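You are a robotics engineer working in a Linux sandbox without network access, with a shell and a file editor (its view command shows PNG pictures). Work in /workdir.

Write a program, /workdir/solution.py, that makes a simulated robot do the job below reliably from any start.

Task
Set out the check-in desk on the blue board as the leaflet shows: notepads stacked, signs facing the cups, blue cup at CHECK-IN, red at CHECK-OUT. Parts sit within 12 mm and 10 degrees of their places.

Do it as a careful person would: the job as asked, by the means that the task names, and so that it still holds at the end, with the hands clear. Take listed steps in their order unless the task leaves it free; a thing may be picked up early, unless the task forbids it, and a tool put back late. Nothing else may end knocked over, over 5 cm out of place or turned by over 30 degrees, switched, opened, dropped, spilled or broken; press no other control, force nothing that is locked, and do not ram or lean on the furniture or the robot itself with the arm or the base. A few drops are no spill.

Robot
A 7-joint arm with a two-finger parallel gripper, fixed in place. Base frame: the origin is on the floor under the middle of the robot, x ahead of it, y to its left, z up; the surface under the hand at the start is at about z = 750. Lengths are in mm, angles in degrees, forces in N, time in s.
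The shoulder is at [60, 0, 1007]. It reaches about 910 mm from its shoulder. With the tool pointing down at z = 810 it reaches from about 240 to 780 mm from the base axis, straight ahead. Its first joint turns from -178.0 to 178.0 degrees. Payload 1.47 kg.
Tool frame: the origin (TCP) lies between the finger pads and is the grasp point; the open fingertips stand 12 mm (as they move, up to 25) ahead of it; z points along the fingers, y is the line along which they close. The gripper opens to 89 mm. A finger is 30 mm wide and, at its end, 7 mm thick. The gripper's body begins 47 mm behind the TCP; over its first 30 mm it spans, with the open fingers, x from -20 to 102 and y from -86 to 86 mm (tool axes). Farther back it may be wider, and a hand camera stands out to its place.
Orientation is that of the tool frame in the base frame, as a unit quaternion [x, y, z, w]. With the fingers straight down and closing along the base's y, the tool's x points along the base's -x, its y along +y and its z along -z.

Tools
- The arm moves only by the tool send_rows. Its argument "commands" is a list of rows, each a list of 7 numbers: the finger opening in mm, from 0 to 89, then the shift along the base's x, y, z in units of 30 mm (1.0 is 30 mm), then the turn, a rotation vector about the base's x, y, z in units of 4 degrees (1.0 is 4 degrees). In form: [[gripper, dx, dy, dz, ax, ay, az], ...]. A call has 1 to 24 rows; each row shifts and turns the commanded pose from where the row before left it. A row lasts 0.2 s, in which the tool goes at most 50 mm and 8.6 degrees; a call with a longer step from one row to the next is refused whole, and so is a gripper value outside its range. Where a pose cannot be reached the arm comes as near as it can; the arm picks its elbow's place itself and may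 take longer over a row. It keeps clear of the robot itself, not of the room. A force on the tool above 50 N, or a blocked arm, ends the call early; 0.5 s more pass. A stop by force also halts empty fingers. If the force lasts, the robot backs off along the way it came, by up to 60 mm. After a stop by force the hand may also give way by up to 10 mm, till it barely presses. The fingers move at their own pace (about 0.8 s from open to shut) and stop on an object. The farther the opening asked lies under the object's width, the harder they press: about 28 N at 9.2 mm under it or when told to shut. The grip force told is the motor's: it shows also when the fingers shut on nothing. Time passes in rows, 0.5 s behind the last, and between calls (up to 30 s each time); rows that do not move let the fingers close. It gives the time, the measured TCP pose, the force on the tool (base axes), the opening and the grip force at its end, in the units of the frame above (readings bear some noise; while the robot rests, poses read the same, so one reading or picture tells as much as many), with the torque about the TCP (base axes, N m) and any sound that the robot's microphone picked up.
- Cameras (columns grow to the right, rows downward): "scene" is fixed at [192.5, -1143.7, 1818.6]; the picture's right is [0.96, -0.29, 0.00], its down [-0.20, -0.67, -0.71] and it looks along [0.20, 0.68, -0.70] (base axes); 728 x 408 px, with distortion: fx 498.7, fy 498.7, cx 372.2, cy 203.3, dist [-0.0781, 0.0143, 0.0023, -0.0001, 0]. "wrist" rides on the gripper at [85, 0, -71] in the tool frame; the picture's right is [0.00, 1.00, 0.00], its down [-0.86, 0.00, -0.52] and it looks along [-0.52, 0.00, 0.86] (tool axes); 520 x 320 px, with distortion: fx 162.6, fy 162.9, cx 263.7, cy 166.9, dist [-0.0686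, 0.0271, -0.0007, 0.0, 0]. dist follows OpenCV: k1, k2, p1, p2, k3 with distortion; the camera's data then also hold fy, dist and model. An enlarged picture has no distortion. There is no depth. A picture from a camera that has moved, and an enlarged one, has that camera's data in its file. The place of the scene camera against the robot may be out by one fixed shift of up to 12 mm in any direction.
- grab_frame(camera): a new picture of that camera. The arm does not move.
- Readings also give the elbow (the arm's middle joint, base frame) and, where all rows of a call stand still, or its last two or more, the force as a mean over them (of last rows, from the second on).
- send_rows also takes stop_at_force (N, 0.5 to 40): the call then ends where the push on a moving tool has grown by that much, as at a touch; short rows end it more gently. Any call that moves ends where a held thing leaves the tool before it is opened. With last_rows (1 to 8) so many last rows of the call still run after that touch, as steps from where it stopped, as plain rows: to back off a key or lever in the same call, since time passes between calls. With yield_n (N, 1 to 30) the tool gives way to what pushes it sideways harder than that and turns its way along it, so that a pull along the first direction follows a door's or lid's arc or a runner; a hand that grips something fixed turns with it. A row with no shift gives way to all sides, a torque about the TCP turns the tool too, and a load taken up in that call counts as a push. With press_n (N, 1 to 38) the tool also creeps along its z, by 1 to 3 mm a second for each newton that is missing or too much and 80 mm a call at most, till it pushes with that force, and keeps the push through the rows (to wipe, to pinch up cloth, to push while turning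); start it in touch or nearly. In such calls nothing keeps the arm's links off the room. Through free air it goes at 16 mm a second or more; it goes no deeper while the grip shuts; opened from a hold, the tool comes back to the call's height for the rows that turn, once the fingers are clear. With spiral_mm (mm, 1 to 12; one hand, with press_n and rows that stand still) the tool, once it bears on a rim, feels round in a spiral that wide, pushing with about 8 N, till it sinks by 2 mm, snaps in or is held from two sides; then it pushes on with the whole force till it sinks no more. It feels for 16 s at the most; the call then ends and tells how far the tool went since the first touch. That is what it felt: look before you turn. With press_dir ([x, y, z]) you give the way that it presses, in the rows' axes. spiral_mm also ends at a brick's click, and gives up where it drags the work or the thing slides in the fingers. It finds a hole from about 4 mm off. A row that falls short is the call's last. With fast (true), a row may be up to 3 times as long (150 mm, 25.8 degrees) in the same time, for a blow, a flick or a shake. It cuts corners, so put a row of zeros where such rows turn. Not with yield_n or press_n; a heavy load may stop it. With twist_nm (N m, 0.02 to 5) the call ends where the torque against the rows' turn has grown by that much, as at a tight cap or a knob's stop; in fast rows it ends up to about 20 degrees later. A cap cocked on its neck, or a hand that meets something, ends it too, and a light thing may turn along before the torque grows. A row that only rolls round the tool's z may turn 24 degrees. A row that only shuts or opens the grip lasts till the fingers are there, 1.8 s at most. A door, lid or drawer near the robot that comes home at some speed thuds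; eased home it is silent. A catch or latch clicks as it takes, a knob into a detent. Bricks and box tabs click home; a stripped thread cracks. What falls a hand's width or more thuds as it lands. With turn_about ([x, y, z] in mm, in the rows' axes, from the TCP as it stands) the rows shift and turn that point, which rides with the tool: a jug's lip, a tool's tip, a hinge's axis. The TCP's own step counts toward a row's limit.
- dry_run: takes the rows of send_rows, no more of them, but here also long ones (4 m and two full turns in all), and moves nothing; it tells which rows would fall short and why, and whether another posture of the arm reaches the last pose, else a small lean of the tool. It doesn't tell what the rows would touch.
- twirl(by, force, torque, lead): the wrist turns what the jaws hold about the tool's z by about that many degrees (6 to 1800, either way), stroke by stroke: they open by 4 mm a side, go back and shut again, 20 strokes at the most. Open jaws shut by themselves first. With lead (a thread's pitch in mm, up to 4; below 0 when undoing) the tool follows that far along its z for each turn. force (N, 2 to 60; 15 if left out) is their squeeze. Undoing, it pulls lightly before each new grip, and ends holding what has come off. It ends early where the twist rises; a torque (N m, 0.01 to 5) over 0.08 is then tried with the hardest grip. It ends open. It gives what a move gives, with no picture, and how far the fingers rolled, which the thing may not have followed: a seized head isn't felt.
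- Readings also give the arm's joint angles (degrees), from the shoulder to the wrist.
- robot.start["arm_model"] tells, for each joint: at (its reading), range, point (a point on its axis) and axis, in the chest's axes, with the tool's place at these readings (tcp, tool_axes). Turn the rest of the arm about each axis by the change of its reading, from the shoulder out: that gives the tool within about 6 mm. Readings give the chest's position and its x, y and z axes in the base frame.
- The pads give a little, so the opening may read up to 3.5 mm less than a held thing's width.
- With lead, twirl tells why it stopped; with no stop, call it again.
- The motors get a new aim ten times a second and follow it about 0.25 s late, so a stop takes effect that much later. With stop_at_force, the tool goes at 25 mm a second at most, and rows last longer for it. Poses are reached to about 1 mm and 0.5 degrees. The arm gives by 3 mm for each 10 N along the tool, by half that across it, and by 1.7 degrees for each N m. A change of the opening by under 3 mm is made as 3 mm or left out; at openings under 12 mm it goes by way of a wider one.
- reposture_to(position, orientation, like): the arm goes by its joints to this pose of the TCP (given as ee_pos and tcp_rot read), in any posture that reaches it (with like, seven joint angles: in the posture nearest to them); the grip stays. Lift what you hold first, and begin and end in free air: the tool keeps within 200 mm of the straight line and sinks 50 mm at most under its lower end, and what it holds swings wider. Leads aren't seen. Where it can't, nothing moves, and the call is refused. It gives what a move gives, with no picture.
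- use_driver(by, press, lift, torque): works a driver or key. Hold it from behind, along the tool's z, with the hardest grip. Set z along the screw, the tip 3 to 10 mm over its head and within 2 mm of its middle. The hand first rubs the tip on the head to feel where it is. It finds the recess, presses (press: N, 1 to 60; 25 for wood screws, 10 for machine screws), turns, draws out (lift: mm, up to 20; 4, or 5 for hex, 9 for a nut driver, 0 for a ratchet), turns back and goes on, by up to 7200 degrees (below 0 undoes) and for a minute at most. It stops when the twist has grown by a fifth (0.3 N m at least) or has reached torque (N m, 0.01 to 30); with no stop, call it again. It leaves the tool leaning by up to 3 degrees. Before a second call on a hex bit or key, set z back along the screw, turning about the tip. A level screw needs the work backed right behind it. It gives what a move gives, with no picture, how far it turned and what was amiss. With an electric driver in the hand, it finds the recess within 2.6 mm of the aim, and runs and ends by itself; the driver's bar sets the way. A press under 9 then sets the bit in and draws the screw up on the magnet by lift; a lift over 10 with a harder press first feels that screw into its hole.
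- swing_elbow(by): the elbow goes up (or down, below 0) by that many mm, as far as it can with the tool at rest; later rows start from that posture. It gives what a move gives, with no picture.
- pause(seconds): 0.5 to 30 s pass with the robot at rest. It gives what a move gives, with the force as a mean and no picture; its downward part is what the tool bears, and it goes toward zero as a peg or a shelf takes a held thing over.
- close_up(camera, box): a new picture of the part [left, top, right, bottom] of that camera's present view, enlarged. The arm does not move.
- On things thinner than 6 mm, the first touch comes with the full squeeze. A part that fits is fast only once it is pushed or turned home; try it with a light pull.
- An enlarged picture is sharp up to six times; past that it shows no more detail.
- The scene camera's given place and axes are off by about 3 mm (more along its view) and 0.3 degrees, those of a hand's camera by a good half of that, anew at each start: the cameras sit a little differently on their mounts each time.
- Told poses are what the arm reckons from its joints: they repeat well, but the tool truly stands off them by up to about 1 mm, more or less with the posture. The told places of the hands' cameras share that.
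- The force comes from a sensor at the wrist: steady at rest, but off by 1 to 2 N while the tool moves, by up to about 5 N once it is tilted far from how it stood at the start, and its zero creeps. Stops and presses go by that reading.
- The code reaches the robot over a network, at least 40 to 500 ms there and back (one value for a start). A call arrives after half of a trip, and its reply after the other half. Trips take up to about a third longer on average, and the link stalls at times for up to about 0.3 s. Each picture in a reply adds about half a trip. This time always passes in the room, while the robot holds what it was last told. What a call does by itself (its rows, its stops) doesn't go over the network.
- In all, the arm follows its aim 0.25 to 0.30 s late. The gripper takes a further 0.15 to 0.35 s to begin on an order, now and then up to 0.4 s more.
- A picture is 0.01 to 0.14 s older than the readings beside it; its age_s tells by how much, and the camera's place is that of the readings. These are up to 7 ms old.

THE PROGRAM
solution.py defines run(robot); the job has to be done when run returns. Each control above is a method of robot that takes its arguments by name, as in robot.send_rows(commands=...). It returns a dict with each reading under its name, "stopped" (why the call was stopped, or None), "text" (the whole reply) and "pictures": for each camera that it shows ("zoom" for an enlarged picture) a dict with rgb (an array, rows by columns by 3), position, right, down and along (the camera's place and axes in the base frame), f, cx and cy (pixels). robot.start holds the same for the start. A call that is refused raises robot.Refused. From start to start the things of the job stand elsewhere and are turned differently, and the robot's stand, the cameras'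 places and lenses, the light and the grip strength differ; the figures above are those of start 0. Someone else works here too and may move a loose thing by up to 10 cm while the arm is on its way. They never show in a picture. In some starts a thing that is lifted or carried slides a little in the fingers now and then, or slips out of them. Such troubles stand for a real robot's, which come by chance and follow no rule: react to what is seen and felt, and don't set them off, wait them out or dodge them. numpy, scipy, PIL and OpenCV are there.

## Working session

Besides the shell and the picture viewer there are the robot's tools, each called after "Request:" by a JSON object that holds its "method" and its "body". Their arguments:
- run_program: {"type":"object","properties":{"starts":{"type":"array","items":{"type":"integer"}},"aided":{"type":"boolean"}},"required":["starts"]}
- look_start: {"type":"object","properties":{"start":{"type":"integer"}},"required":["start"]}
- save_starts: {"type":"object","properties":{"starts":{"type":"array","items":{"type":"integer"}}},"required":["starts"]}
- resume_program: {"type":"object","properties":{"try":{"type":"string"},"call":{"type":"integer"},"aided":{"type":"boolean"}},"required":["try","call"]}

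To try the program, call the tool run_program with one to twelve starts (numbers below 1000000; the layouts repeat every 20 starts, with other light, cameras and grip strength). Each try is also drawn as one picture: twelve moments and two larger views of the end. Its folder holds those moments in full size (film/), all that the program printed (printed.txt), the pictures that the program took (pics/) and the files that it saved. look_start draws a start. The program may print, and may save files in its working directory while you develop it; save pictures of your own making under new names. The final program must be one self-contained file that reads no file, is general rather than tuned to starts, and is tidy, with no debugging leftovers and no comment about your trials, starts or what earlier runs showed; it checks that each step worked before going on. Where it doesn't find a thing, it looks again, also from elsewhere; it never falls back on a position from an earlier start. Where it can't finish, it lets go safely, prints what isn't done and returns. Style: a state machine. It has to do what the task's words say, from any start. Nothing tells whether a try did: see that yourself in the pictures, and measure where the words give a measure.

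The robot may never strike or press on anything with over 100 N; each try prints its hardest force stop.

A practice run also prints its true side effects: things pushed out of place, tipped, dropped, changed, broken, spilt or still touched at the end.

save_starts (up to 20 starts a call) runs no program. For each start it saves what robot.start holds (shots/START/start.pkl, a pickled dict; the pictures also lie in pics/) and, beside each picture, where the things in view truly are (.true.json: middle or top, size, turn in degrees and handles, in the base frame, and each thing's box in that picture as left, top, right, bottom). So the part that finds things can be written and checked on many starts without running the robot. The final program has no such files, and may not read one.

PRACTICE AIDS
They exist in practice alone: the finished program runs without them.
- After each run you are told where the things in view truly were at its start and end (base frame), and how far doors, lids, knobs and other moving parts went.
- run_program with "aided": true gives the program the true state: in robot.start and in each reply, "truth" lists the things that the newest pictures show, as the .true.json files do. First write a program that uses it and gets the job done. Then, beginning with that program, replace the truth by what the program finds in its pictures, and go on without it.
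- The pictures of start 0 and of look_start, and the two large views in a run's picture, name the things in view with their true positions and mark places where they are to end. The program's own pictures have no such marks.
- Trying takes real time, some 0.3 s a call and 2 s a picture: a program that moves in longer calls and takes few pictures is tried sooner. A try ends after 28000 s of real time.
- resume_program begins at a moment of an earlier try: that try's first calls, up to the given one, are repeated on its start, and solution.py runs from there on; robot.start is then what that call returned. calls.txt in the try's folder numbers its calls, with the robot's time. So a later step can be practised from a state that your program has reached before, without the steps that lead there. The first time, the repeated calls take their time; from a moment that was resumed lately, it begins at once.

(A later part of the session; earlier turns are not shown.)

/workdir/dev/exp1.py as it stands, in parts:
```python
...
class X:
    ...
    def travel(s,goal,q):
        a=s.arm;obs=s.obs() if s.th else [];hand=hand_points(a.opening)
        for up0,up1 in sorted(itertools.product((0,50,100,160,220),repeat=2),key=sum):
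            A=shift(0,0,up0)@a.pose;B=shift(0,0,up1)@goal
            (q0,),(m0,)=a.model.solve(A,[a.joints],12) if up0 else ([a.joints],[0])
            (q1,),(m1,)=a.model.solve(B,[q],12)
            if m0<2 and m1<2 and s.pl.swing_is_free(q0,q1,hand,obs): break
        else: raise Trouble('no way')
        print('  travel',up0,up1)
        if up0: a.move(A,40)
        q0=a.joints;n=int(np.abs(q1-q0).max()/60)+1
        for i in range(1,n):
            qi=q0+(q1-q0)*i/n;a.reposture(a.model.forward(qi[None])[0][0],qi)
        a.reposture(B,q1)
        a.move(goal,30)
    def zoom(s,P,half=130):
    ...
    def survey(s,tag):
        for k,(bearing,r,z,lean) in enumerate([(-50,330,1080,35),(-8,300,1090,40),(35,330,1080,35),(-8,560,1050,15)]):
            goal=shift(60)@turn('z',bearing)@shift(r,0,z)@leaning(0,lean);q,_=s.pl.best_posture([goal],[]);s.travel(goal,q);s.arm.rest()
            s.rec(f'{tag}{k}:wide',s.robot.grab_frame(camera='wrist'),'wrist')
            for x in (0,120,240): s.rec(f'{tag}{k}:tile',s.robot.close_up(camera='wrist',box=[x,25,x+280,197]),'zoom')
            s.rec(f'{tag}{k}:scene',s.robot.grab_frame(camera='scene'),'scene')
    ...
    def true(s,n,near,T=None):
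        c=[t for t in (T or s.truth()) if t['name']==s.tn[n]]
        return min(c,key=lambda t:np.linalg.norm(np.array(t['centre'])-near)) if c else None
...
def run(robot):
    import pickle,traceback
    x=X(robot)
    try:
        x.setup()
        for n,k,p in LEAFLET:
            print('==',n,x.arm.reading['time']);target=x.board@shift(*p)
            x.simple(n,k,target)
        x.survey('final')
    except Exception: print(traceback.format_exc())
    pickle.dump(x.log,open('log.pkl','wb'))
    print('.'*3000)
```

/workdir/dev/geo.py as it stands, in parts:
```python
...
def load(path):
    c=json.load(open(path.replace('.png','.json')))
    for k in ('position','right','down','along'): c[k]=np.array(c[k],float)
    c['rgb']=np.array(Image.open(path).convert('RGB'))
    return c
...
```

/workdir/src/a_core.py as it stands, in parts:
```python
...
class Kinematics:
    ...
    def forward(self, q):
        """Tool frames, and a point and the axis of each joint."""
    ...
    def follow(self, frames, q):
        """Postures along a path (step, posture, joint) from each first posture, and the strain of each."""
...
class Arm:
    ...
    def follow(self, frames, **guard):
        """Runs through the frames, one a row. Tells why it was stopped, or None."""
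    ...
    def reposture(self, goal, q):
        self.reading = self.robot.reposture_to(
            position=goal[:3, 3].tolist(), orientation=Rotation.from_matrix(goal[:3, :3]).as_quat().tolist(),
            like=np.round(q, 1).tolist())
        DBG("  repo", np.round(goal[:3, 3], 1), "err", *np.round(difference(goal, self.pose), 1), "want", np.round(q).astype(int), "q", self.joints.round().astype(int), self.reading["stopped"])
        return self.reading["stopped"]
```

```bash
cd /workdir && cat dev/fake.py dev/geo.py dev/mont.py; python3 -c "
import pickle
s=pickle.load(open('shots/0/start.pkl','rb'))
print(s.keys()); print(s['arm_model'])
print({k:(v if k!='rgb' else v.shape) for k,v in s['pictures']['wrist'].items()})
"
```

```text
import sys,pickle,json,numpy as np,importlib.util,time
from scipy.spatial.transform import Rotation as Rot
spec=importlib.util.spec_from_file_location('sol','/workdir/solution.py');sol=importlib.util.module_from_spec(spec);sys.modules['sol']=sol;spec.loader.exec_module(sol)
BY={0:-100,1:-50,2:-50,3:-50,5:-100,11:0,12:-200,14:0,15:-50,18:0,19:0}
def truth(s):
    T=[t for c in ('scene','wrist') for t in json.load(open(f'/workdir/shots/{s}/pics/000_{c}.true.json'))['things']]
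    return T+[dict(name='desk board',centre=[445,BY.get(s,-100),773],yaw=-90)]
class Fake:
    class Refused(Exception): pass
    def __init__(s,n):
        s.start=pickle.load(open(f'/workdir/shots/{n}/start.pkl','rb'));s.start['truth']=truth(n);s.k=sol.Kinematics(s.start);s.q=np.array(s.start['joint angles']);s.w=89;s.T=s.k.forward(s.q[None])[0][0]
    def rd(s): return {'ee_pos':s.T[:3,3].round(1).tolist(),'tcp_rot':Rot.from_matrix(s.T[:3,:3]).as_quat(),'joint angles':s.q,'width':s.w,'gripper_force':0,'contact_force':[0,0,0],'wrist_torque':[0,0,0],'stopped':None,'time':0,'truth':s.start['truth']}
    def send_rows(s,commands,**k):
        for r in commands:
            s.w=r[0];T=s.T.copy();T[:3,3]+=30*np.array(r[1:4]);T[:3,:3]=Rot.from_rotvec(4*np.array(r[4:]),degrees=True).as_matrix()@T[:3,:3];s.T=T
            q,m=s.k.solve(T,[s.q],6);s.q=q[0]
            if m[0]>2: print('MISS',m)
        return s.rd()
    def reposture_to(s,position,orientation,like):
        s.T=sol.shift(*position);s.T[:3,:3]=Rot.from_quat(orientation).as_matrix();s.q=np.array(like);return s.rd()
    def dry_run(s,commands): return {'text':''}
    def pause(s,seconds): return s.rd()
    def grab_frame(s,camera): return {'truth':s.start['truth']}
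    def close_up(s,**k): return None
if __name__=='__main__':
    for n in sys.argv[1:]:
        print('#### start',n);t=time.time()
        try: sol.run(Fake(int(n)))
        except Exception as e:
            import traceback;traceback.print_exc(file=sys.stdout)
        print('#### took',time.time()-t)
import numpy as np, json, cv2, pickle
from PIL import Image
def load(path):
    c=json.load(open(path.replace('.png','.json')))
    for k in ('position','right','down','along'): c[k]=np.array(c[k],float)
    c['rgb']=np.array(Image.open(path).convert('RGB'))
    return c
def proj(c,P):
    P=np.asarray(P,float)-c['position']
    x=P@c['right'];y=P@c['down'];z=P@c['along']
    x=x/z;y=y/z
    if 'dist' in c and c['dist'] is not None:
        k1,k2,p1,p2,k3=c['dist']
        r2=x*x+y*y
        g=1+k1*r2+k2*r2*r2+k3*r2**3
        x,y=x*g+2*p1*x*y+p2*(r2+2*x*x), y*g+p1*(r2+2*y*y)+2*p2*x*y
    return np.stack([c['f']*x+c['cx'],c.get('fy',c['f'])*y+c['cy']],-1)
def ray(c,uv):
    uv=np.asarray(uv,float)
    x=(uv[...,0]-c['cx'])/c['f'];y=(uv[...,1]-c['cy'])/c.get('fy',c['f'])
    if 'dist' in c and c['dist'] is not None:
        k1,k2,p1,p2,k3=c['dist'];x0,y0=x,y
        for _ in range(20):
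            r2=x*x+y*y;g=1+k1*r2+k2*r2*r2+k3*r2**3
            x,y=(x0-2*p1*x*y-p2*(r2+2*x*x))/g,(y0-p1*(r2+2*y*y)-2*p2*x*y)/g
    d=x[...,None]*c['right']+y[...,None]*c['down']+c['along']
    return d/np.linalg.norm(d,axis=-1,keepdims=True)
def onz(c,uv,z):
    d=ray(c,uv);t=(z-c['position'][2])/d[...,2]
    return c['position']+d*t[...,None]
def ortho(c,x0,x1,y0,y1,z,s=1.0):
    # image: up = +x, left = +y
    xs=np.arange(x1,x0,-s);ys=np.arange(y1,y0,-s)
    X,Y=np.meshgrid(xs,ys,indexing='ij')
    uv=proj(c,np.stack([X,Y,np.full_like(X,z)],-1)).astype(np.float32)
    return cv2.remap(c['rgb'],uv[...,0],uv[...,1],cv2.INTER_CUBIC)
import sys,glob,cv2,numpy as np
from PIL import Image
def mont(fs,cols=3,out='m.png',gamma=0.7,size=None):
    ims=[]
    for f in fs:
        im=np.array(Image.open(f).convert('RGB')) if isinstance(f,str) else f
        im=(255*(im/255.)**gamma).astype(np.uint8)
        if size is None: size=im.shape[1::-1]
        im=np.ascontiguousarray(cv2.resize(im,size,interpolation=cv2.INTER_AREA) if im.shape[1::-1]!=tuple(size) else im)
        if isinstance(f,str): cv2.putText(im,f.split('/')[-1][:-4],(3,12),0,0.45,(255,255,0),1)
        ims.append(im)
    while len(ims)%cols: ims.append(ims[0]*0)
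    Image.fromarray(np.vstack([np.hstack(ims[i:i+cols]) for i in range(0,len(ims),cols)])).save(out)
if __name__=='__main__':
    mont(sys.argv[2:],int(sys.argv[1]),'/workdir/dev/m.png')
dict_keys(['stopped', 'text', 'time', 'ee_pos', 'tcp_rot', 'contact_force', 'wrist_torque', 'width', 'gripper_force', 'joint angles', 'elbow', 'chest position', 'chest axes', 'pictures', 'arm_model'])
{'at': [51.28, -24.1, 0.27, 132.5, 0.12, 71.68, -128.52], 'range': [[-175.0, 175.0], [-116.0, 118.0], [-175.0, 175.0], [-3.0, 181.0], [-175.0, 175.0], [-95.0, 178.0], [-175.0, 175.0]], 'point': [[60.0, 0.0, 0.0], [60.0, 0.0, 0.0], [-14.8, -93.3, 267.5], [15.0, -55.8, 288.9], [232.4, 217.8, 254.3], [232.4, 217.8, 254.3], [279.6, 277.1, 157.2]], 'axis': [[0.0, 0.0, 1.0], [-0.7803, 0.6255, 0.0], [-0.2553, -0.3185, 0.9129], [-0.783, 0.6221, -0.0019], [0.5907, 0.7425, -0.3158], [-0.7826, 0.6226, 0.0], [-0.001, -0.0012, -1.0]], 'slides': [False, False, False, False, False, False, False], 'tcp': [279.5, 277.0, 7.4], 'tool_axes': [[-1.0, -0.0004, 0.001], [-0.0004, 1.0, -0.0012], [-0.001, -0.0012, -1.0]]}
{'position': array([ 193.9,  277.3, 1085. ]), 'right': array([-9.e-04,  1.e+00, -3.e-03]), 'down': array([0.8562, 0.0023, 0.5166]), 'along': array([ 0.5166, -0.0022, -0.8562]), 'f': 162.6, 'cx': 263.7, 'cy': 166.9, 'fy': 162.9, 'dist': array([-0.0686,  0.0271, -0.0007,  0.    ,  0.    ]), 'model': 'radial', 'age_s': 0.106, 'rgb': (320, 520, 3)}
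```

```bash
cd /workdir && python3 - <<'E'
import re
s=open('dev/exp1.py').read()
s=s.replace("""        for i in range(1,n):
            qi=q0+(q1-q0)*i/n;a.reposture(a.model.forward(qi[None])[0][0],qi)
        a.reposture(B,q1)
""","""        for i in range(1,n+1):
            qi=q0+(q1-q0)*i/n
            try: a.reposture(a.model.forward(qi[None])[0][0] if i<n else B,qi)
            except s.robot.Refused as e:
                print('  REFUSED',e,qi.round());a.follow(list(a.model.forward(np.linspace(a.joints,qi,16)[1:])[0]))
""")
s=s.replace("[(-50,330,1080,35),(-8,300,1090,40),(35,330,1080,35),(-8,560,1050,15)]","[(40,400,1060,30),(-8,400,1070,35),(-50,400,1060,30),(-8,560,1050,15)]")
s=s.replace("print('.'*3000)","print(' '*2600)")
open('dev/exp1.py','w').write(s)
E
cat src/a_core.py src/b_plan.py dev/exp1.py > solution.py
python3 - <<'E'
import json,glob,collections,numpy as np
D=collections.defaultdict(list)
for s in range(20):
    seen=set()
    for c in ('scene','wrist'):
        for t in json.load(open(f'/workdir/shots/{s}/pics/000_{c}.true.json'))['things']:
            if str(t['centre']) in seen: continue
            seen.add(str(t['centre']));D[t['name']].append(t)
for n,L in D.items():
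    C=np.array([t['centre'] for t in L]);S=np.array([t.get('size',[0,0,0]) for t in L])
    print(n,len(L),'c',C.min(0),C.max(0),'size',S.min(0),S.max(0))
print(D['yellow notepad'][0])
E
```

```text
mesh pen pot 20 c [ 497. -548.  800.] [ 553. -355.  800.] size [ 91.  91. 100.] [ 91.  91. 100.]
whiteboard eraser 20 c [511. 154. 769.] [536. 380. 769.] size [139.  52.  38.] [139.  52.  38.]
yellow notepad 40 c [ 320. -604.  792.] [366. 427. 792.] size [210. 177.   5.] [210. 177.   5.]
hand gel 20 c [ 691. -390.  802.] [ 742. -160.  802.] size [ 42.  42. 104.] [ 42.  42. 104.]
check-in sign 20 c [ 695. -565.  770.] [ 741. -337.  770.] size [206.  67.   1.] [206.  67.   1.]
check-out sign 20 c [716. 153. 770.] [745. 354. 770.] size [206.  67.   1.] [206.  67.   1.]
cup holder 40 c [ 692. -255.  765.] [744.  88. 765.] size [60. 60. 31.] [60. 60. 31.]
blue paper cup 20 c [705. -26. 790.] [737. 219. 790.] size [68. 68. 80.] [68. 68. 80.]
red paper cup 20 c [705. -26. 798.] [737. 219. 798.] size [68. 68. 80.] [68. 68. 80.]
left notepad cover 12 c [321. 292. 795.] [350. 426. 795.] size [0 0 0] [0 0 0]
notepad rest 8 c [ 321. -539.  770.] [366. 396. 770.] size [136. 120.  40.] [136. 120.  40.]
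check-out sign face 6 c [716. 135. 793.] [748. 328. 793.] size [0 0 0] [0 0 0]
sign rest 7 c [ 710. -464.  760.] [745. 346. 760.] size [136.  80.  20.] [136.  80.  20.]
desk board 17 c [ 445. -200.  773.] [445.   0. 773.] size [540. 400.  46.] [540. 400.  46.]
right notepad cover 5 c [ 324. -540.  795.] [ 366. -517.  795.] size [0 0 0] [0 0 0]
check-in sign face 3 c [ 701. -446.  793.] [ 718. -439.  793.] size [0 0 0] [0 0 0]
desk leaflet 1 c [ 912. -224.  883.] [ 912. -224.  883.] size [420. 193. 265.] [420. 193. 265.]
{'name': 'yellow notepad', 'centre': [321.0, 317.0, 792.0], 'size': [210.0, 177.0, 5.0], 'yaw': -95.0, 'tilt': 0, 'foot_top_z': [790.0, 795.0], 'box': [265, 138, 318, 147]}
```

Request:
{"method": "run_program", "body": {"starts": [1,2,12,19], "aided": true}}

```text
start 1: the program ran to its end; ended at 522 s after 473 calls; force stops 0; side effects: none; picture: runs/010_start1/film.png
truly, at the start (base frame, mm): mesh pen pot middle [538.0, -431.0, 800.0], turned -98.0 degrees; whiteboard eraser middle [530.0, 308.0, 769.0], turned -10.0 degrees; yellow notepad middle [330.0, 396.0, 792.0], turned -87.0 degrees; yellow notepad middle [335.0, -475.0, 792.0], turned -108.0 degrees; hand gel middle [691.0, -204.0, 802.0], turned -81.0 degrees; check-in sign middle [724.0, -413.0, 770.0], turned 178.0 degrees; check-out sign middle [725.0, 311.0, 770.0], turned 6.0 degrees; cup holder middle [721.0, 44.0, 765.0], turned -74.0 degrees; blue paper cup middle [723.0, 179.0, 790.0], turned -71.0 degrees; cup holder middle [714.0, -127.0, 765.0], turned -87.0 degrees; red paper cup middle [723.0, 179.0, 798.0], turned -71.0 degrees; left notepad cover middle [330.0, 395.0, 795.0], turned to -0.0 degrees (shut 0.0, open 182.0); notepad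 rest middle [330.0, 396.0, 770.0], turned -87.0 degrees; check-out sign face middle [727.0, 293.0, 793.0], turned to -0.9 degrees (shut -55.0, open 60.0); sign rest middle [725.0, 311.0, 760.0], turned -175.0 degrees
truly, at the end (base frame, mm): mesh pen pot middle [558.0, 150.0, 806.0], turned -40.0 degrees; whiteboard eraser middle [558.0, -250.0, 775.0], turned 0.0 degrees; yellow notepad middle [542.0, -50.0, 782.0], turned -90.0 degrees; yellow notepad middle [542.0, -52.0, 788.0], turned -90.0 degrees; hand gel middle [303.0, -50.0, 808.0], turned -74.0 degrees; check-in sign middle [390.0, 100.0, 756.0], turned -90.0 degrees; check-out sign middle [391.0, -200.0, 756.0], turned -90.0 degrees; cup holder middle [302.0, 100.0, 771.0], turned -86.0 degrees; blue paper cup middle [302.0, 100.0, 800.0], turned -34.0 degrees; cup holder middle [303.0, -200.0, 771.0], turned -115.0 degrees; red paper cup middle [304.0, -201.0, 800.0], turned -97.0 degrees; right notepad cover middle [542.0, -52.0, 791.0], turned to -0.0 degrees (shut 0.0, open 182.0); desk board middle [445.0, -50.0, 773.0], turned -90.0 degrees; desk leaflet middle [894.0, -79.0, 883.0], turned -88.0 degrees; check-out sign face middle [373.0, -200.0, 779.0], turned to -1.1 degrees (shut -55.0, open 60.0); check-in sign face middle [372.0, 100.0, 779.0], turned to -1.1 degrees (shut -55.0, open 60.0)
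truly, parts that move: left notepad cover turns from 0 (shut) to 182 (open) degrees: -0 at the start, -0 to -0 on the way, -0 at the end; check-out sign face turns from -55 (shut) to 60 (open) degrees: -0.9 at the start, -2.8 to 5 on the way, -1.1 at the end; right notepad cover turns from 0 (shut) to 182 (open) degrees: -0 at the start, -0 to -0 on the way, -0 at the end; check-in sign face turns from -55 (shut) to 60 (open) degrees: -0.9 at the start, -2.5 to 5.3 on the way, -1.1 at the end

start 2: the program ran to its end; ended at 434 s after 475 calls; force stops 0; side effects: none; picture: runs/010_start2/film.png
truly, at the start (base frame, mm): mesh pen pot middle [521.0, -404.0, 800.0], turned -85.0 degrees; whiteboard eraser middle [536.0, 337.0, 769.0], turned 5.0 degrees; yellow notepad middle [330.0, 390.0, 792.0], turned -88.0 degrees; yellow notepad middle [328.0, -465.0, 792.0], turned -85.0 degrees; hand gel middle [705.0, -239.0, 802.0], turned -97.0 degrees; check-in sign middle [731.0, -405.0, 770.0], turned 162.0 degrees; check-out sign middle [745.0, 287.0, 770.0], turned 11.0 degrees; cup holder middle [702.0, 11.0, 765.0], turned -79.0 degrees; blue paper cup middle [715.0, 164.0, 790.0], turned -93.0 degrees; cup holder middle [715.0, -94.0, 765.0], turned -82.0 degrees; red paper cup middle [715.0, 164.0, 798.0], turned -93.0 degrees; desk board middle [445.0, -50.0, 773.0], turned -90.0 degrees; check-out sign face middle [748.0, 269.0, 793.0], turned to -0.9 degrees (shut -55.0, open 60.0); left notepad cover middle [330.0, 389.0, 795.0], turned to -0.0 degrees (shut 0.0, open 182.0); sign rest middle [745.0, 287.0, 760.0], turned -170.0 degrees
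truly, at the end (base frame, mm): mesh pen pot middle [560.0, 147.0, 806.0], turned -28.0 degrees; whiteboard eraser middle [557.0, -251.0, 775.0], turned 0.0 degrees; yellow notepad middle [542.0, -48.0, 782.0], turned -90.0 degrees; yellow notepad middle [542.0, -52.0, 788.0], turned -90.0 degrees; hand gel middle [302.0, -50.0, 808.0], turned -149.0 degrees; check-in sign middle [391.0, 100.0, 756.0], turned -90.0 degrees; check-out sign middle [391.0, -200.0, 756.0], turned -91.0 degrees; cup holder middle [301.0, 99.0, 771.0], turned -57.0 degrees; blue paper cup middle [303.0, 99.0, 800.0], turned -56.0 degrees; cup holder middle [302.0, -200.0, 771.0], turned -113.0 degrees; red paper cup middle [303.0, -201.0, 800.0], turned -117.0 degrees; right notepad cover middle [542.0, -53.0, 791.0], turned to -0.0 degrees (shut 0.0, open 182.0); left notepad cover middle [542.0, -49.0, 785.0], turned to -0.0 degrees (shut 0.0, open 182.0); desk board middle [445.0, -50.0, 773.0], turned -90.0 degrees; desk leaflet middle [896.0, -60.0, 883.0], turned -99.0 degrees; check-out sign face middle [373.0, -199.0, 779.0], turned to -1.3 degrees (shut -55.0, open 60.0)
truly, parts that move: check-out sign face turns from -55 (shut) to 60 (open) degrees: -0.9 at the start, -11.3 to 5.1 on the way, -1.3 at the end; left notepad cover turns from 0 (shut) to 182 (open) degrees: -0 at the start, -0 to -0 on the way, -0 at the end; right notepad cover turns from 0 (shut) to 182 (open) degrees: -0 at the start, -0 to -0 on the way, -0 at the end; check-in sign face turns from -55 (shut) to 60 (open) degrees: -0.9 at the start, -2.7 to 5.3 on the way, -1.2 at the end

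start 12: the program ran to its end; ended at 536 s after 522 calls; force stops 0; side effects: none; picture: runs/010_start12/film.png
truly, at the start (base frame, mm): mesh pen pot middle [497.0, -548.0, 800.0], turned -91.0 degrees; whiteboard eraser middle [523.0, 154.0, 769.0], turned 11.0 degrees; yellow notepad middle [340.0, 229.0, 792.0], turned -87.0 degrees; yellow notepad middle [342.0, -604.0, 792.0], turned -88.0 degrees; hand gel middle [738.0, -390.0, 802.0], turned -68.0 degrees; check-in sign middle [717.0, -565.0, 770.0], turned -176.0 degrees; check-out sign middle [718.0, 153.0, 770.0], turned -3.0 degrees; cup holder middle [728.0, -147.0, 765.0], turned -110.0 degrees; blue paper cup middle [735.0, -26.0, 790.0], turned -96.0 degrees; cup holder middle [740.0, -255.0, 765.0], turned -109.0 degrees; red paper cup middle [735.0, -26.0, 798.0], turned -96.0 degrees; desk board middle [445.0, -200.0, 773.0], turned -90.0 degrees; check-out sign face middle [716.0, 135.0, 793.0], turned to -0.9 degrees (shut -55.0, open 60.0); desk leaflet middle [912.0, -224.0, 883.0], turned -92.0 degrees
truly, at the end (base frame, mm): mesh pen pot middle [559.0, -1.0, 806.0], turned -40.0 degrees; whiteboard eraser middle [559.0, -400.0, 775.0], turned -1.0 degrees; yellow notepad middle [287.0, 224.0, 786.0], turned -88.0 degrees; yellow notepad middle [542.0, -199.0, 782.0], turned -90.0 degrees; hand gel middle [301.0, -201.0, 808.0], turned -47.0 degrees; check-in sign middle [392.0, -50.0, 756.0], turned -91.0 degrees; check-out sign middle [392.0, -351.0, 756.0], turned -90.0 degrees; cup holder middle [303.0, -50.0, 771.0], turned -79.0 degrees; blue paper cup middle [303.0, -50.0, 800.0], turned -74.0 degrees; cup holder middle [303.0, -351.0, 771.0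], turned -113.0 degrees; red paper cup middle [303.0, -351.0, 800.0], turned -117.0 degrees; right notepad cover middle [542.0, -200.0, 785.0], turned to -0.0 degrees (shut 0.0, open 182.0); desk board middle [445.0, -200.0, 773.0], turned -90.0 degrees; check-in sign face middle [374.0, -50.0, 779.0], turned to -1.2 degrees (shut -55.0, open 60.0); sign rest middle [718.0, 154.0, 760.0], turned 175.0 degrees; desk leaflet middle [912.0, -224.0, 883.0], turned -92.0 degrees
truly, parts that move: check-out sign face turns from -55 (shut) to 60 (open) degrees: -0.9 at the start, -2.3 to 5.1 on the way, -1.2 at the end; left notepad cover turns from 0 (shut) to 182 (open) degrees: -0 at the start, -0 to -0 on the way, -0 at the end; right notepad cover turns from 0 (shut) to 182 (open) degrees: -0 at the start, -0 to -0 on the way, -0 at the end; check-in sign face turns from -55 (shut) to 60 (open) degrees: -0.9 at the start, -2.8 to 5.3 on the way, -1.2 at the end

start 19: the program ran to its end; ended at 438 s after 473 calls; force stops 0; side effects: none; picture: runs/010_start19/film.png
truly, at the start (base frame, mm): mesh pen pot middle [527.0, -370.0, 800.0], turned -90.0 degrees; whiteboard eraser middle [527.0, 373.0, 769.0], turned 11.0 degrees; yellow notepad middle [331.0, 400.0, 792.0], turned -90.0 degrees; yellow notepad middle [362.0, -441.0, 792.0], turned -85.0 degrees; hand gel middle [741.0, -179.0, 802.0], turned -115.0 degrees; check-in sign middle [702.0, -337.0, 770.0], turned 175.0 degrees; check-out sign middle [736.0, 342.0, 770.0], turned 2.0 degrees; cup holder middle [728.0, 71.0, 765.0], turned -98.0 degrees; blue paper cup middle [732.0, 219.0, 790.0], turned -104.0 degrees; cup holder middle [707.0, -60.0, 765.0], turned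 -61.0 degrees; red paper cup middle [732.0, 219.0, 798.0], turned -104.0 degrees; desk board middle [445.0, 0.0, 773.0], turned -90.0 degrees; left notepad cover middle [331.0, 399.0, 795.0], turned to -0.0 degrees (shut 0.0, open 182.0)
truly, at the end (base frame, mm): mesh pen pot middle [559.0, 200.0, 806.0], turned -29.0 degrees; whiteboard eraser middle [560.0, -200.0, 775.0], turned 0.0 degrees; yellow notepad middle [543.0, -1.0, 782.0], turned -90.0 degrees; yellow notepad middle [543.0, 0.0, 788.0], turned -90.0 degrees; hand gel middle [303.0, 0.0, 808.0], turned -160.0 degrees; check-in sign middle [392.0, 151.0, 756.0], turned -89.0 degrees; check-out sign middle [389.0, -150.0, 756.0], turned -90.0 degrees; cup holder middle [304.0, 150.0, 771.0], turned -73.0 degrees; blue paper cup middle [304.0, 151.0, 800.0], turned -94.0 degrees; cup holder middle [302.0, -150.0, 771.0], turned -83.0 degrees; red paper cup middle [303.0, -150.0, 800.0], turned -157.0 degrees; right notepad cover middle [543.0, 0.0, 791.0], turned to -0.0 degrees (shut 0.0, open 182.0); left notepad cover middle [543.0, -1.0, 785.0], turned to -0.0 degrees (shut 0.0, open 182.0); desk board middle [445.0, 0.0, 773.0], turned -90.0 degrees; check-out sign face middle [371.0, -150.0, 779.0], turned to -1.3 degrees (shut -55.0, open 60.0); desk leaflet middle [910.0, 19.0, 883.0], turned -87.0 degrees
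truly, parts that move: left notepad cover turns from 0 (shut) to 182 (open) degrees: -0 at the start, -0 to -0 on the way, -0 at the end; right notepad cover turns from 0 (shut) to 182 (open) degrees: -0 at the start, -0 to -0 on the way, -0 at the end; check-in sign face turns from -55 (shut) to 60 (open) degrees: -0.9 at the start, -2.7 to 5 on the way, -1.2 at the end; check-out sign face turns from -55 (shut) to 60 (open) degrees: -0.9 at the start, -2.6 to 6.2 on the way, -1.3 at the end
```

```bash
cd /workdir; for d in runs/010_start{1,2,12,19}; do echo "#### $d"; grep -E "MOVED|DROPPED|REFUSED|stopped|Traceback|Trouble|DRY.*short" $d/printed.txt | cut -c1-260; done; grep -A32 "== lower notepad" runs/010_start12/printed.txt | cut -c1-220
```

```text
#### runs/010_start1
stopped: stopped in row 5: the force on the tool changed by as much as was asked; the commanded pose now lies on the row's line, as far along as the tool got [537.3, 187.6, 850.2] [0.1 0.1 0.3]
stopped: stopped in row 5: the force on the tool changed by as much as was asked; the commanded pose now lies on the row's line, as far along as the tool got [558.3, -249.7, 790.8] [ 0.2 -0.1  0.2]
stopped: stopped in row 9: the force on the tool changed by as much as was asked; the commanded pose now lies on the row's line, as far along as the tool got [438.8, -50.0, 795.7] [-0.4  0.3  0.5]
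stopped: stopped in row 13: the force on the tool changed by as much as was asked; the commanded pose now lies on the row's line, as far along as the tool got [438.5, -50.3, 800.6] [-0.2  0.1  0.3]
stopped: stopped in row 6: the force on the tool changed by as much as was asked; the commanded pose now lies on the row's line, as far along as the tool got [391.8, 92.0, 806.9] [ 0.4 -0.4  0.9]
stopped: stopped in row 5: the force on the tool changed by as much as was asked; the commanded pose now lies on the row's line, as far along as the tool got [392.3, -217.1, 806.3] [0.  0.2 1.3]
stopped: stopped in row 5: the force on the tool changed by as much as was asked; the commanded pose now lies on the row's line, as far along as the tool got [300.9, 101.3, 790.0] [0.6 0.4 1.4]
stopped: stopped in row 6: the force on the tool changed by as much as was asked; the commanded pose now lies on the row's line, as far along as the tool got [302.5, -200.1, 789.9] [0.  0.4 1. ]
stopped: stopped in row 1: the held thing left the tool; the commanded pose is now the measured one [301.3, 99.8, 865.5] [0.2 0.2 0.4]
stopped: stopped in row 5: the force on the tool changed by as much as was asked; the commanded pose now lies on the row's line, as far along as the tool got [303.3, -200.3, 856.0] [0.1 0.2 0.3]
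stopped: stopped in row 6: the force on the tool changed by as much as was asked; the commanded pose now lies on the row's line, as far along as the tool got [302.7, -50.3, 831.7] [-0.2  0.1  1.3]
#### runs/010_start2
stopped: stopped in row 6: the force on the tool changed by as much as was asked; the commanded pose now lies on the row's line, as far along as the tool got [568.8, 107.1, 849.5] [ 0.1 -0.1  0.5]
stopped: stopped in row 5: the force on the tool changed by as much as was asked; the commanded pose now lies on the row's line, as far along as the tool got [559.0, -250.0, 790.5] [ 0.  -0.2  0.3]
stopped: stopped in row 10: the force on the tool changed by as much as was asked; the commanded pose now lies on the row's line, as far along as the tool got [439.4, -49.8, 795.2] [-0.9 -0.4  0.5]
stopped: stopped in row 14: the force on the tool changed by as much as was asked; the commanded pose now lies on the row's line, as far along as the tool got [439.2, -50.6, 801.0] [ 0.  -0.4  0.3]
stopped: stopped in row 6: the force on the tool changed by as much as was asked; the commanded pose now lies on the row's line, as far along as the tool got [392.2, 92.2, 805.5] [-0.3 -0.3  1.6]
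stopped: stopped in row 5: the force on the tool changed by as much as was asked; the commanded pose now lies on the row's line, as far along as the tool got [392.4, -217.1, 805.7] [ 0.1 -0.4  1.6]
stopped: stopped in row 6: the force on the tool changed by as much as was asked; the commanded pose now lies on the row's line, as far along as the tool got [302.7, 100.0, 790.4] [-0.5 -0.5  1.4]
stopped: stopped in row 6: the force on the tool changed by as much as was asked; the commanded pose now lies on the row's line, as far along as the tool got [300.8, -198.4, 789.6] [ 0.2 -0.7  0.8]
stopped: stopped in row 6: the force on the tool changed by as much as was asked; the commanded pose now lies on the row's line, as far along as the tool got [302.4, 99.9, 843.5] [ 0.4 -0.7  0.5]
stopped: stopped in row 6: the force on the tool changed by as much as was asked; the commanded pose now lies on the row's line, as far along as the tool got [301.7, -47.0, 830.4] [ 1.1 -0.7  0.6]
#### runs/010_start12
stopped: stopped in row 5: the force on the tool changed by as much as was asked; the commanded pose now lies on the row's line, as far along as the tool got [540.7, 39.1, 850.8] [0.4 0.5 0.3]
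  REFUSED it found no way there; nothing moved [ 114.   -1.   -0.  156.  120.  -76. -115.]
  DRY would fall short: row 1, 2 (row 1: the arm would meet the robot's body; short by 149.0 mm and 6.0 degrees; another posture of the arm reaches the last pose)
  MOVED at pick lower notepad [340. 229. 790.] 3.0000000000000004 -> [325.0, 226.0, 812.0] 4.0 39 tool [256.9 223.3 800. ] 119.0
  MOVED before lower notepad [325. 226. 751.] 4.0 -> [314.0, 228.0, 793.0] 5.0 5 tool [216.6 223.1 818.8] 120.8
  REFUSED it found no way there; nothing moved [127.  38.   0. 155. 116. -59. -77.]
  DRY would fall short: row 1, 2 (row 1: the arm would meet the robot's body; short by 37.0 mm and 2.0 degrees; another posture of the arm reaches the last pose)
  MOVED at pick lower notepad [314. 228. 783.] 5.0 -> [310.0, 227.0, 798.0] 5.0 30 tool [229.2 220.  791.8] 135.6
  MOVED before lower notepad [310. 227. 750.] 5.0 -> [287.0, 224.0, 786.0] 2.0 22 tool [219.  219.5 797.5] 137.0
  REFUSED it found no way there; nothing moved [140.  34.   1. 162. 114. -58. -67.]
  DRY would fall short: row 1, 2, 3, 4, 5, 6 (row 1: the arm would meet the robot's body; short by 69.0 mm and 12.0 degrees; another posture of the arm reaches the last pose)
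stopped: stopped in row 14: the force on the tool changed by as much as was asked; the commanded pose now lies on the row's line, as far along as the tool got [439.0, -199.8, 800.7] [ 0.5 -0.1  0.1]
stopped: stopped in row 5: the force on the tool changed by as much as was asked; the commanded pose now lies on the row's line, as far along as the tool got [391.7, -133.1, 806.7] [ 0.2 -0.7  1.7]
stopped: stopped in row 6: the force on the tool changed by as much as was asked; the commanded pose now lies on the row's line, as far along as the tool got [392.9, -346.4, 806.8] [ 0.5 -1.1  1.4]
stopped: stopped in row 5: the force on the tool changed by as much as was asked; the commanded pose now lies on the row's line, as far along as the tool got [298.6, -54.2, 787.5] [0.8 0.1 0.6]
stopped: stopped in row 5: the force on the tool changed by as much as was asked; the commanded pose now lies on the row's line, as far along as the tool got [298.2, -349.2, 788.7] [0.8 0.2 0.4]
stopped: stopped in row 6: the force on the tool changed by as much as was asked; the commanded pose now lies on the row's line, as far along as the tool got [295.3, -201.3, 828.8] [ 0.3  0.2 -0.6]
#### runs/010_start19
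stopped: stopped in row 5: the force on the tool changed by as much as was asked; the commanded pose now lies on the row's line, as far along as the tool got [570.6, 157.5, 850.7] [-0.5  0.   0.9]
stopped: stopped in row 2: the force on the tool changed by as much as was asked; the commanded pose now lies on the row's line, as far along as the tool got [559.8, -200.4, 811.8] [-1.3  0.1  1.6]
stopped: stopped in row 10: the force on the tool changed by as much as was asked; the commanded pose now lies on the row's line, as far along as the tool got [438.8, 0.8, 794.9] [-1.4  0.  -0.2]
stopped: stopped in row 13: the force on the tool changed by as much as was asked; the commanded pose now lies on the row's line, as far along as the tool got [439.0, -0.3, 800.6] [-0.8 -0.1  0.6]
stopped: stopped in row 6: the force on the tool changed by as much as was asked; the commanded pose now lies on the row's line, as far along as the tool got [392.5, 167.0, 805.9] [-0.5  0.4  1.1]
stopped: stopped in row 5: the force on the tool changed by as much as was asked; the commanded pose now lies on the row's line, as far along as the tool got [392.0, -141.8, 808.6] [-0.3 -0.3  1.5]
stopped: stopped in row 6: the force on the tool changed by as much as was asked; the commanded pose now lies on the row's line, as far along as the tool got [301.0, 150.6, 789.0] [-0.2  0.2  0.6]
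stopped: stopped in row 5: the held thing left the tool; the commanded pose is now the measured one [302.5, -150.1, 852.4] [0.  0.2 0.9]
stopped: stopped in row 6: the force on the tool changed by as much as was asked; the commanded pose now lies on the row's line, as far along as the tool got [301.3, 2.8, 830.5] [0.  0.2 0.4]
== lower notepad 94.8
  plans 4 [(6.8, 1.3, 28, [1.0, -0.0, -0.0], [-88.0, 0.0, 3.0], 0, [119.0, 36.0, 0.0, 156.0, 111.0, -60.0, -78.0])]
  grip 28 -> 27.9 0.1 F [ 0.4  0.1 -0.1] [-0.02, 0.05, -0.01] [558.5, -400.0, 859.3]
  travel 50 160
  at [ 558.5 -400.   909.3] err [-0.3  0.1 -0.1] [-0.1 -0.  -0. ] F [ 0.5 -0.1  0.1] w 27.9 q [-28  37 -15  76  10  68 -44]
  repo [739.4 126.2 952.5] err [-0.6  0.2  0. ] [-0.1  0.1 -0.1] want [ 19  24 -10 102  46  20 -68] q [ 19  24 -10 102  46  20 -67] None
  repo [467.  372.6 946. ] err [ 0.7 -1.  -0. ] [-0.1 -0.1 -0.1] want [ 67  11  -5 129  83 -28 -91] q [ 65  12  -3 129  83 -28 -91] None
  REFUSED it found no way there; nothing moved [ 114.   -1.   -0.  156.  120.  -76. -115.]
  at [205.9 222.  984.1] err [ 13.1  21.7 -10.8] [ 4.3  3.4 -0.9] F [ 0.6  0.3 -0.3] w 27.9 q [  88    0   22  153  116  -72 -113]
  at [205.9 222.  824.1] err [ 13.   22.1 146.5] [ 4.3  3.4 -0.9] F [ 0.8  0.4 -0.4] w 27.9 q [  88    0   22  154  116  -71 -112]
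  DRY would fall short: row 1, 2 (row 1: the arm would meet the robot's body; short by 149.0 mm and 6.0 degrees; another posture of the arm reaches the last pose)
  at [255.8 224.6 799.1] err [ 1.1 -1.3  0.9] [-0.1 -0.1 -0.2] F [-0.1  0.3 -0.1] w 27.9 q [ 93  43  10 158  90 -71 -68]
  MOVED at pick lower notepad [340. 229. 790.] 3.0000000000000004 -> [325.0, 226.0, 812.0] 4.0 39 tool [256.9 223.3 800. ] 119.0
  at [205.9 222.  824.1] err [10.7  1.1 -5.3] [-0.1  0.   0. ] F [ 1.2  0.7 -0.2] w 27.9 q [ 96  39  18 157 101 -72 -72]
  MOVED before lower notepad [325. 226. 751.] 4.0 -> [314.0, 228.0, 793.0] 5.0 5 tool [216.6 223.1 818.8] 120.8
  plans 15 [(13.4, 1.3, 28, [1.0, -0.0, -0.0], [-88.0, 0.0, 3.0], 0, [126.0, 38.0, 0.0, 155.0, 116.0, -59.0, -77.0])]
  grip 28 -> 27.9 0.0 F [0.9 0.6 0. ] [-0.03, 0.01, -0.02] [216.6, 223.0, 818.9]
  travel 0 0
  REFUSED it found no way there; nothing moved [127.  38.   0. 155. 116. -59. -77.]
  at [180.2 216.3 817.1] err [36.4  6.7  1.8] [-0.1 -0.1 -2. ] F [1.  0.8 0.1] w 27.9 q [ 96  39  18 157 101 -72 -72]
  at [180.2 216.3 817.1] err [36.4  6.7  1.8] [-0.1 -0.1 -2. ] F [1.  0.6 0. ] w 27.9 q [ 96  39  18 157 101 -72 -72]
  DRY would fall short: row 1, 2 (row 1: the arm would meet the robot's body; short by 37.0 mm and 2.0 degrees; another posture of the arm reaches the last pose)
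  at [230.  220.7 792.1] err [-0.8 -0.7 -0.3] [-0.  -0.1 -0.1] F [0.4 0.9 0.8] w 27.9 q [ 96  46  14 158  94 -72 -64]
  MOVED at pick lower notepad [314. 228. 783.] 5.0 -> [310.0, 227.0, 798.0] 5.0 30 tool [229.2 220.  791.8] 135.6
  at [180.2 216.3 817.1] err [ 38.8   3.2 -19.6] [-0.  -0.1 -0.1] F [1.3 0.8 0.3] w 27.9 q [ 97  45  16 158  96 -72 -65]
  MOVED before lower notepad [310. 227. 750.] 5.0 -> [287.0, 224.0, 786.0] 2.0 22 tool [219.  219.5 797.5] 137.0
  plans 18 [(40.1, 4.3, 28, [0.97, 0.26, -0.0], [-91.0, -1.0, 3.0], 0, [141.0, 47.0, 1.0, 158.0, 110.0, -55.0, -57.0])]
  grip 28 -> 27.9 0.1 F [1.3 0.6 0.1] [-0.03, 0.08, -0.02] [219.2, 219.3, 797.5]
  travel 0 50
  REFUSED it found no way there; nothing moved [140.  34.   1. 162. 114. -58. -67.]
  at [150.9 218.7 835. ] err [ 68.3   0.6 -37.6] [ -6.2  -0.5 -10.3] F [1.1 0.2 0.2] w 27.9 q [ 97  45  16 158  96 -72 -65]
  at [150.9 218.7 785. ] err [68.3  0.5 12.4] [ -6.2  -0.5 -10.3] F [1.  0.3 0. ] w 27.9 q [ 97  45  16 158  96 -72 -65]
  DRY would fall short: row 1, 2, 3, 4, 5, 6 (row 1: the arm would meet the robot's body; short by 69.0 mm and 12.0 degrees; another posture of the arm reaches the last pose)
```

```bash
cd /workdir && for d in runs/010_start{1,2,12,19}; do echo "#### $d"; grep -E "INHAND" $d/printed.txt | awk '{$1="";print}' | sed 's/ c \[.*\] w/ w/' | cut -c1-120 | paste - - - | sed 's/\t/ |/g' | sed -E 's/\| (over|low) [A-Za-z -]+\[/| [/g'; done
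```

```text
#### runs/010_start1
 lift pen pot [ 0. 40. 47.] yaw -68 tilt 0 w 5.9 27.4 | [ 0. 40. 47.] yaw -68 tilt 0 w 5.9 27.4 | [-0. 40. 46.] yaw -68 tilt 1 w 5.9 27.3
 lift eraser [-0. 0. 16.] yaw 0 tilt 0 w 52.1 28.2 | [ 0. -0. 15.] yaw 1 tilt 0 w 52.1 27.6 | [ 0. 0. 15.] yaw 0 tilt 0 w 52.1 28.0
 lift lower notepad [45. -0. 87.] yaw -154 tilt 20 w 5.9 27.9 | [45. -2. 87.] yaw -153 tilt 21 w 5.9 28.0 | [44. -2. 88.] yaw -153 tilt 21 w 5.9 27.4
 lift upper notepad [24. 1. 92.] yaw -15 tilt 12 w 5.9 27.6 | [24. 2. 91.] yaw -15 tilt 13 w 5.9 27.8 | [24. 1. 91.] yaw -15 tilt 12 w 5.9 27.7
 lift CHECK-IN sign [-16. 29. 44.] yaw -180 tilt 27 w 0.7 23.6 | [-16. 29. 44.] yaw -162 tilt 7 w 0.7 23.4 | [-17. 30. 45.] yaw -162 tilt 7 w 0.7 23.3
 lift CHECK-OUT sign [-38. -29. 30.] yaw -10 tilt 10 w 0.7 23.6 | [-38. -29. 31.] yaw -18 tilt 7 w 0.7 23.4 | [-38. -30. 30.] yaw -18 tilt 7 w 0.7 23.2
 lift CHECK-IN holder [-2. 0. 19.] yaw -44 tilt 0 w 60.1 25.0 | [-2. -0. 19.] yaw -45 tilt 1 w 60.1 25.1 | [-2. 0. 19.] yaw -45 tilt 0 w 60.1 24.9
 lift CHECK-OUT holder [ 0. -1. 19.] yaw -131 tilt 0 w 60.1 24.3 | [ 0. 0. 18.] yaw -132 tilt 0 w 60.1 24.5 | [ 0. -0. 18.] yaw -131 tilt 0 w 60.1 24.8
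 lift blue cup [-8. -1. 43.] yaw -102 tilt 0 w 62.4 1.2 | [-8. -0. 42.] yaw -101 tilt 0 w 62.4 2.2 | [-8. -1. 43.] yaw -101 tilt 1 w 62.4 2.2
 lift red cup [ 1. 0. 58.] yaw -49 tilt 0 w 66.3 11.1 | [ 1. 0. 57.] yaw -49 tilt 0 w 62.4 1.9 | [ 1. -0. 57.] yaw -49 tilt 0 w 62.4 1.8
 lift hand gel [-0. 0. 24.] yaw -65 tilt 0 w 41.2 28.6 | [ 0. 1. 24.] yaw -65 tilt 0 w 41.2 27.6 | [-0. -0. 24.] yaw -65 tilt 0 w 41.2 27.8
#### runs/010_start2
 lift pen pot [ -0. -38. 46.] yaw -40 tilt 1 w 6.2 27.5 | [ -0. -38. 46.] yaw -40 tilt 0 w 6.2 27.8 | [ 0. -38. 46.] yaw -40 tilt 0 w 6.2 27.1
 lift eraser [-1. 1. 16.] yaw 0 tilt 0 w 51.9 27.9 | [-2. 0. 16.] yaw 0 tilt 0 w 51.9 28.0 | [-1. 1. 16.] yaw 0 tilt 0 w 51.9 27.4
 lift lower notepad [44. -1. 86.] yaw -153 tilt 20 w 5.9 28.2 | [44. -2. 85.] yaw -153 tilt 21 w 5.9 27.9 | [43. -2. 85.] yaw -154 tilt 20 w 5.9 27.9
 lift upper notepad [25. 1. 92.] yaw -15 tilt 12 w 5.9 27.8 | [26. 2. 93.] yaw -15 tilt 13 w 5.9 28.2 | [25. 2. 94.] yaw -15 tilt 13 w 5.9 28.0
 lift CHECK-IN sign [-16. 32. 42.] yaw -171 tilt 10 w 0.8 23.6 | [-15. 29. 44.] yaw -162 tilt 7 w 0.8 23.4 | [-15. 30. 43.] yaw -162 tilt 7 w 0.8 23.2
 lift CHECK-OUT sign [-39. -27. 29.] yaw -10 tilt 10 w 0.8 23.4 | [-38. -29. 30.] yaw -18 tilt 7 w 0.8 22.8 | [-38. -29. 30.] yaw -19 tilt 7 w 0.8 23.6
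 lift CHECK-IN holder [-0. 1. 18.] yaw -34 tilt 0 w 58.9 27.4 | [-1. 1. 19.] yaw -33 tilt 1 w 58.9 27.7 | [-1. 1. 19.] yaw -34 tilt 0 w 58.9 27.7
 lift CHECK-OUT holder [-1. 2. 18.] yaw -82 tilt 0 w 59.3 23.2 | [-1. 1. 18.] yaw -82 tilt 1 w 59.3 23.0 | [-1. 1. 19.] yaw -82 tilt 0 w 59.3 23.2
 lift blue cup [-9. 3. 42.] yaw -124 tilt 0 w 62.8 3.4 | [-9. 1. 43.] yaw -124 tilt 1 w 62.8 2.9 | [-9. 1. 43.] yaw -124 tilt 1 w 62.8 3.0
 lift red cup [ 1. 0. 54.] yaw -71 tilt 0 w 61.6 1.0 | [ 0. 0. 53.] yaw -71 tilt 0 w 61.6 1.7 | [ 1. 1. 53.] yaw -71 tilt 0 w 61.6 1.4
 lift hand gel [-2. 1. 22.] yaw -67 tilt 0 w 41.3 28.0 | [-2. 0. 23.] yaw -68 tilt 0 w 41.3 27.7 | [-2. 1. 22.] yaw -68 tilt 0 w 41.3 27.9
#### runs/010_start12
 lift pen pot [-6. 40. 46.] yaw -60 tilt 1 w 6.7 28.2 | [-6. 40. 45.] yaw -60 tilt 2 w 6.7 27.9 | [-7. 40. 45.] yaw -60 tilt 2 w 6.7 28.1
 lift eraser [ 0. 0. 14.] yaw 0 tilt 0 w 52.5 27.9 | [-0. -0. 15.] yaw -1 tilt 0 w 52.5 28.2 | [-0. 0. 15.] yaw 0 tilt 0 w 52.5 27.6
 lift lower notepad [-2. -0. 75.] yaw 177 tilt 22 w 0.0 21.5 | [ 48. -108. 87.] yaw 176 tilt 22 w 0.0 21.6 | [ 49. -108. 86.] yaw 176 tilt 22 w 0.0 21.8
 lift upper notepad [-1. 1. 93.] yaw 0 tilt 12 w 6.1 27.8 | [ 0. 2. 92.] yaw 0 tilt 13 w 6.1 27.7 | [-0. 1. 93.] yaw 0 tilt 12 w 6.1 27.8
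 lift CHECK-IN sign [50. 29. 78.] yaw -180 tilt 27 w 0.8 23.9 | [50. 29. 78.] yaw -163 tilt 7 w 0.8 23.7 | [51. 30. 79.] yaw -163 tilt 8 w 0.8 23.3
 lift CHECK-OUT sign [ -8. -29. 45.] yaw -4 tilt 10 w 0.8 23.4 | [ -8. -30. 45.] yaw -9 tilt 7 w 0.8 23.6 | [ -8. -29. 45.] yaw -8 tilt 7 w 0.8 23.4
 lift CHECK-IN holder [-4. 0. 17.] yaw -125 tilt 0 w 58.8 27.3 | [-4. 0. 17.] yaw -125 tilt 0 w 58.8 27.0 | [-3. 0. 17.] yaw -125 tilt 0 w 58.8 27.9
 lift CHECK-OUT holder [-3. -0. 17.] yaw -94 tilt 0 w 60.1 24.0 | [-3. 1. 18.] yaw -94 tilt 0 w 60.1 24.6 | [-2. -0. 17.] yaw -94 tilt 0 w 60.1 24.3
 lift blue cup [-7. 0. 42.] yaw -126 tilt 0 w 62.4 1.8 | [-8. 0. 43.] yaw -125 tilt 0 w 62.4 2.0 | [-9. 1. 43.] yaw -125 tilt 0 w 62.4 1.9
 lift red cup [ 1. 0. 53.] yaw -59 tilt 0 w 62.4 1.1 | [ 1. 0. 53.] yaw -59 tilt 0 w 62.4 0.9 | [ 1. 0. 53.] yaw -58 tilt 1 w 62.4 0.8
 lift hand gel [-6. -0. 21.] yaw -53 tilt 0 w 41.6 27.5 | [-6. 0. 21.] yaw -53 tilt 0 w 41.6 27.8 | [-6. 0. 21.] yaw -52 tilt 1 w 41.6 27.3
#### runs/010_start19
 lift pen pot [ 1. -41. 47.] yaw -44 tilt 0 w 5.9 27.7 | [ 0. -40. 47.] yaw -44 tilt 1 w 5.9 27.3 | [ 0. -40. 47.] yaw -44 tilt 0 w 5.9 27.3
 lift eraser [-1. -1. 16.] yaw 0 tilt 0 w 52.1 28.1 | [ 0. -0. 38.] yaw 0 tilt 2 w 52.1 28.2 | [ 0. -0. 37.] yaw 0 tilt 0 w 52.1 27.9
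 lift lower notepad [24. -0. 93.] yaw -166 tilt 20 w 5.9 28.0 | [25. -2. 96.] yaw -165 tilt 21 w 5.9 28.0 | [25. -1. 96.] yaw -166 tilt 20 w 5.9 27.7
 lift upper notepad [43. 0. 86.] yaw -27 tilt 12 w 5.9 27.8 | [42. 1. 85.] yaw -28 tilt 12 w 5.9 27.6 | [43. 1. 85.] yaw -28 tilt 13 w 5.9 28.1
 lift CHECK-IN sign [-37. 28. 31.] yaw -170 tilt 10 w 0.7 23.6 | [-37. 30. 31.] yaw -162 tilt 7 w 0.7 23.0 | [-37. 29. 31.] yaw -162 tilt 7 w 0.7 23.8
 lift CHECK-OUT sign [-16. -29. 42.] yaw -10 tilt 11 w 0.7 23.5 | [-17. -30. 47.] yaw -18 tilt 8 w 0.7 23.7 | [-17. -29. 46.] yaw -18 tilt 8 w 0.7 23.4
 lift CHECK-IN holder [-1. -1. 18.] yaw -68 tilt 0 w 59.8 24.0 | [-1. -0. 17.] yaw -69 tilt 0 w 59.8 24.0 | [-1. -0. 17.] yaw -69 tilt 1 w 59.8 24.6
 lift CHECK-OUT holder [ 0. -1. 19.] yaw -106 tilt 0 w 59.5 24.1 | [-1. -0. 18.] yaw -102 tilt 0 w 59.1 23.7 | [-1. -0. 16.] yaw -102 tilt 1 w 58.8 23.0
 lift blue cup [-7. -0. 42.] yaw -121 tilt 0 w 62.6 1.7 | [-7. 1. 42.] yaw -121 tilt 0 w 62.6 1.7 | [-7. -0. 43.] yaw -121 tilt 0 w 62.6 1.9
 lift red cup [ 2. -0. 54.] yaw -124 tilt 0 w 62.3 0.9 | [ 2. 0. 53.] yaw -123 tilt 0 w 62.3 1.0 | [ 1. -0. 53.] yaw -123 tilt 1 w 62.3 1.6
 lift hand gel [-2. -1. 23.] yaw -100 tilt 0 w 41.3 27.7 | [-2. 0. 22.] yaw -100 tilt 0 w 41.3 27.5 | [-2. 0. 23.] yaw -100 tilt 0 w 41.3 27.8
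```

```bash
cd /workdir; ls runs/010_start12/film | head -20; python3 dev/mont.py 2 shots/12/pics/000_scene.png shots/1/pics/000_scene.png shots/7/pics/000_scene.png shots/16/pics/000_scene.png
```

```text
00_0s.png
01_111s.png
02_209s.png
03_306s.png
04_364s.png
05_398s.png
06_438s.png
07_461s.png
08_476s.png
09_500s.png
10_517s.png
11_536s.png
```

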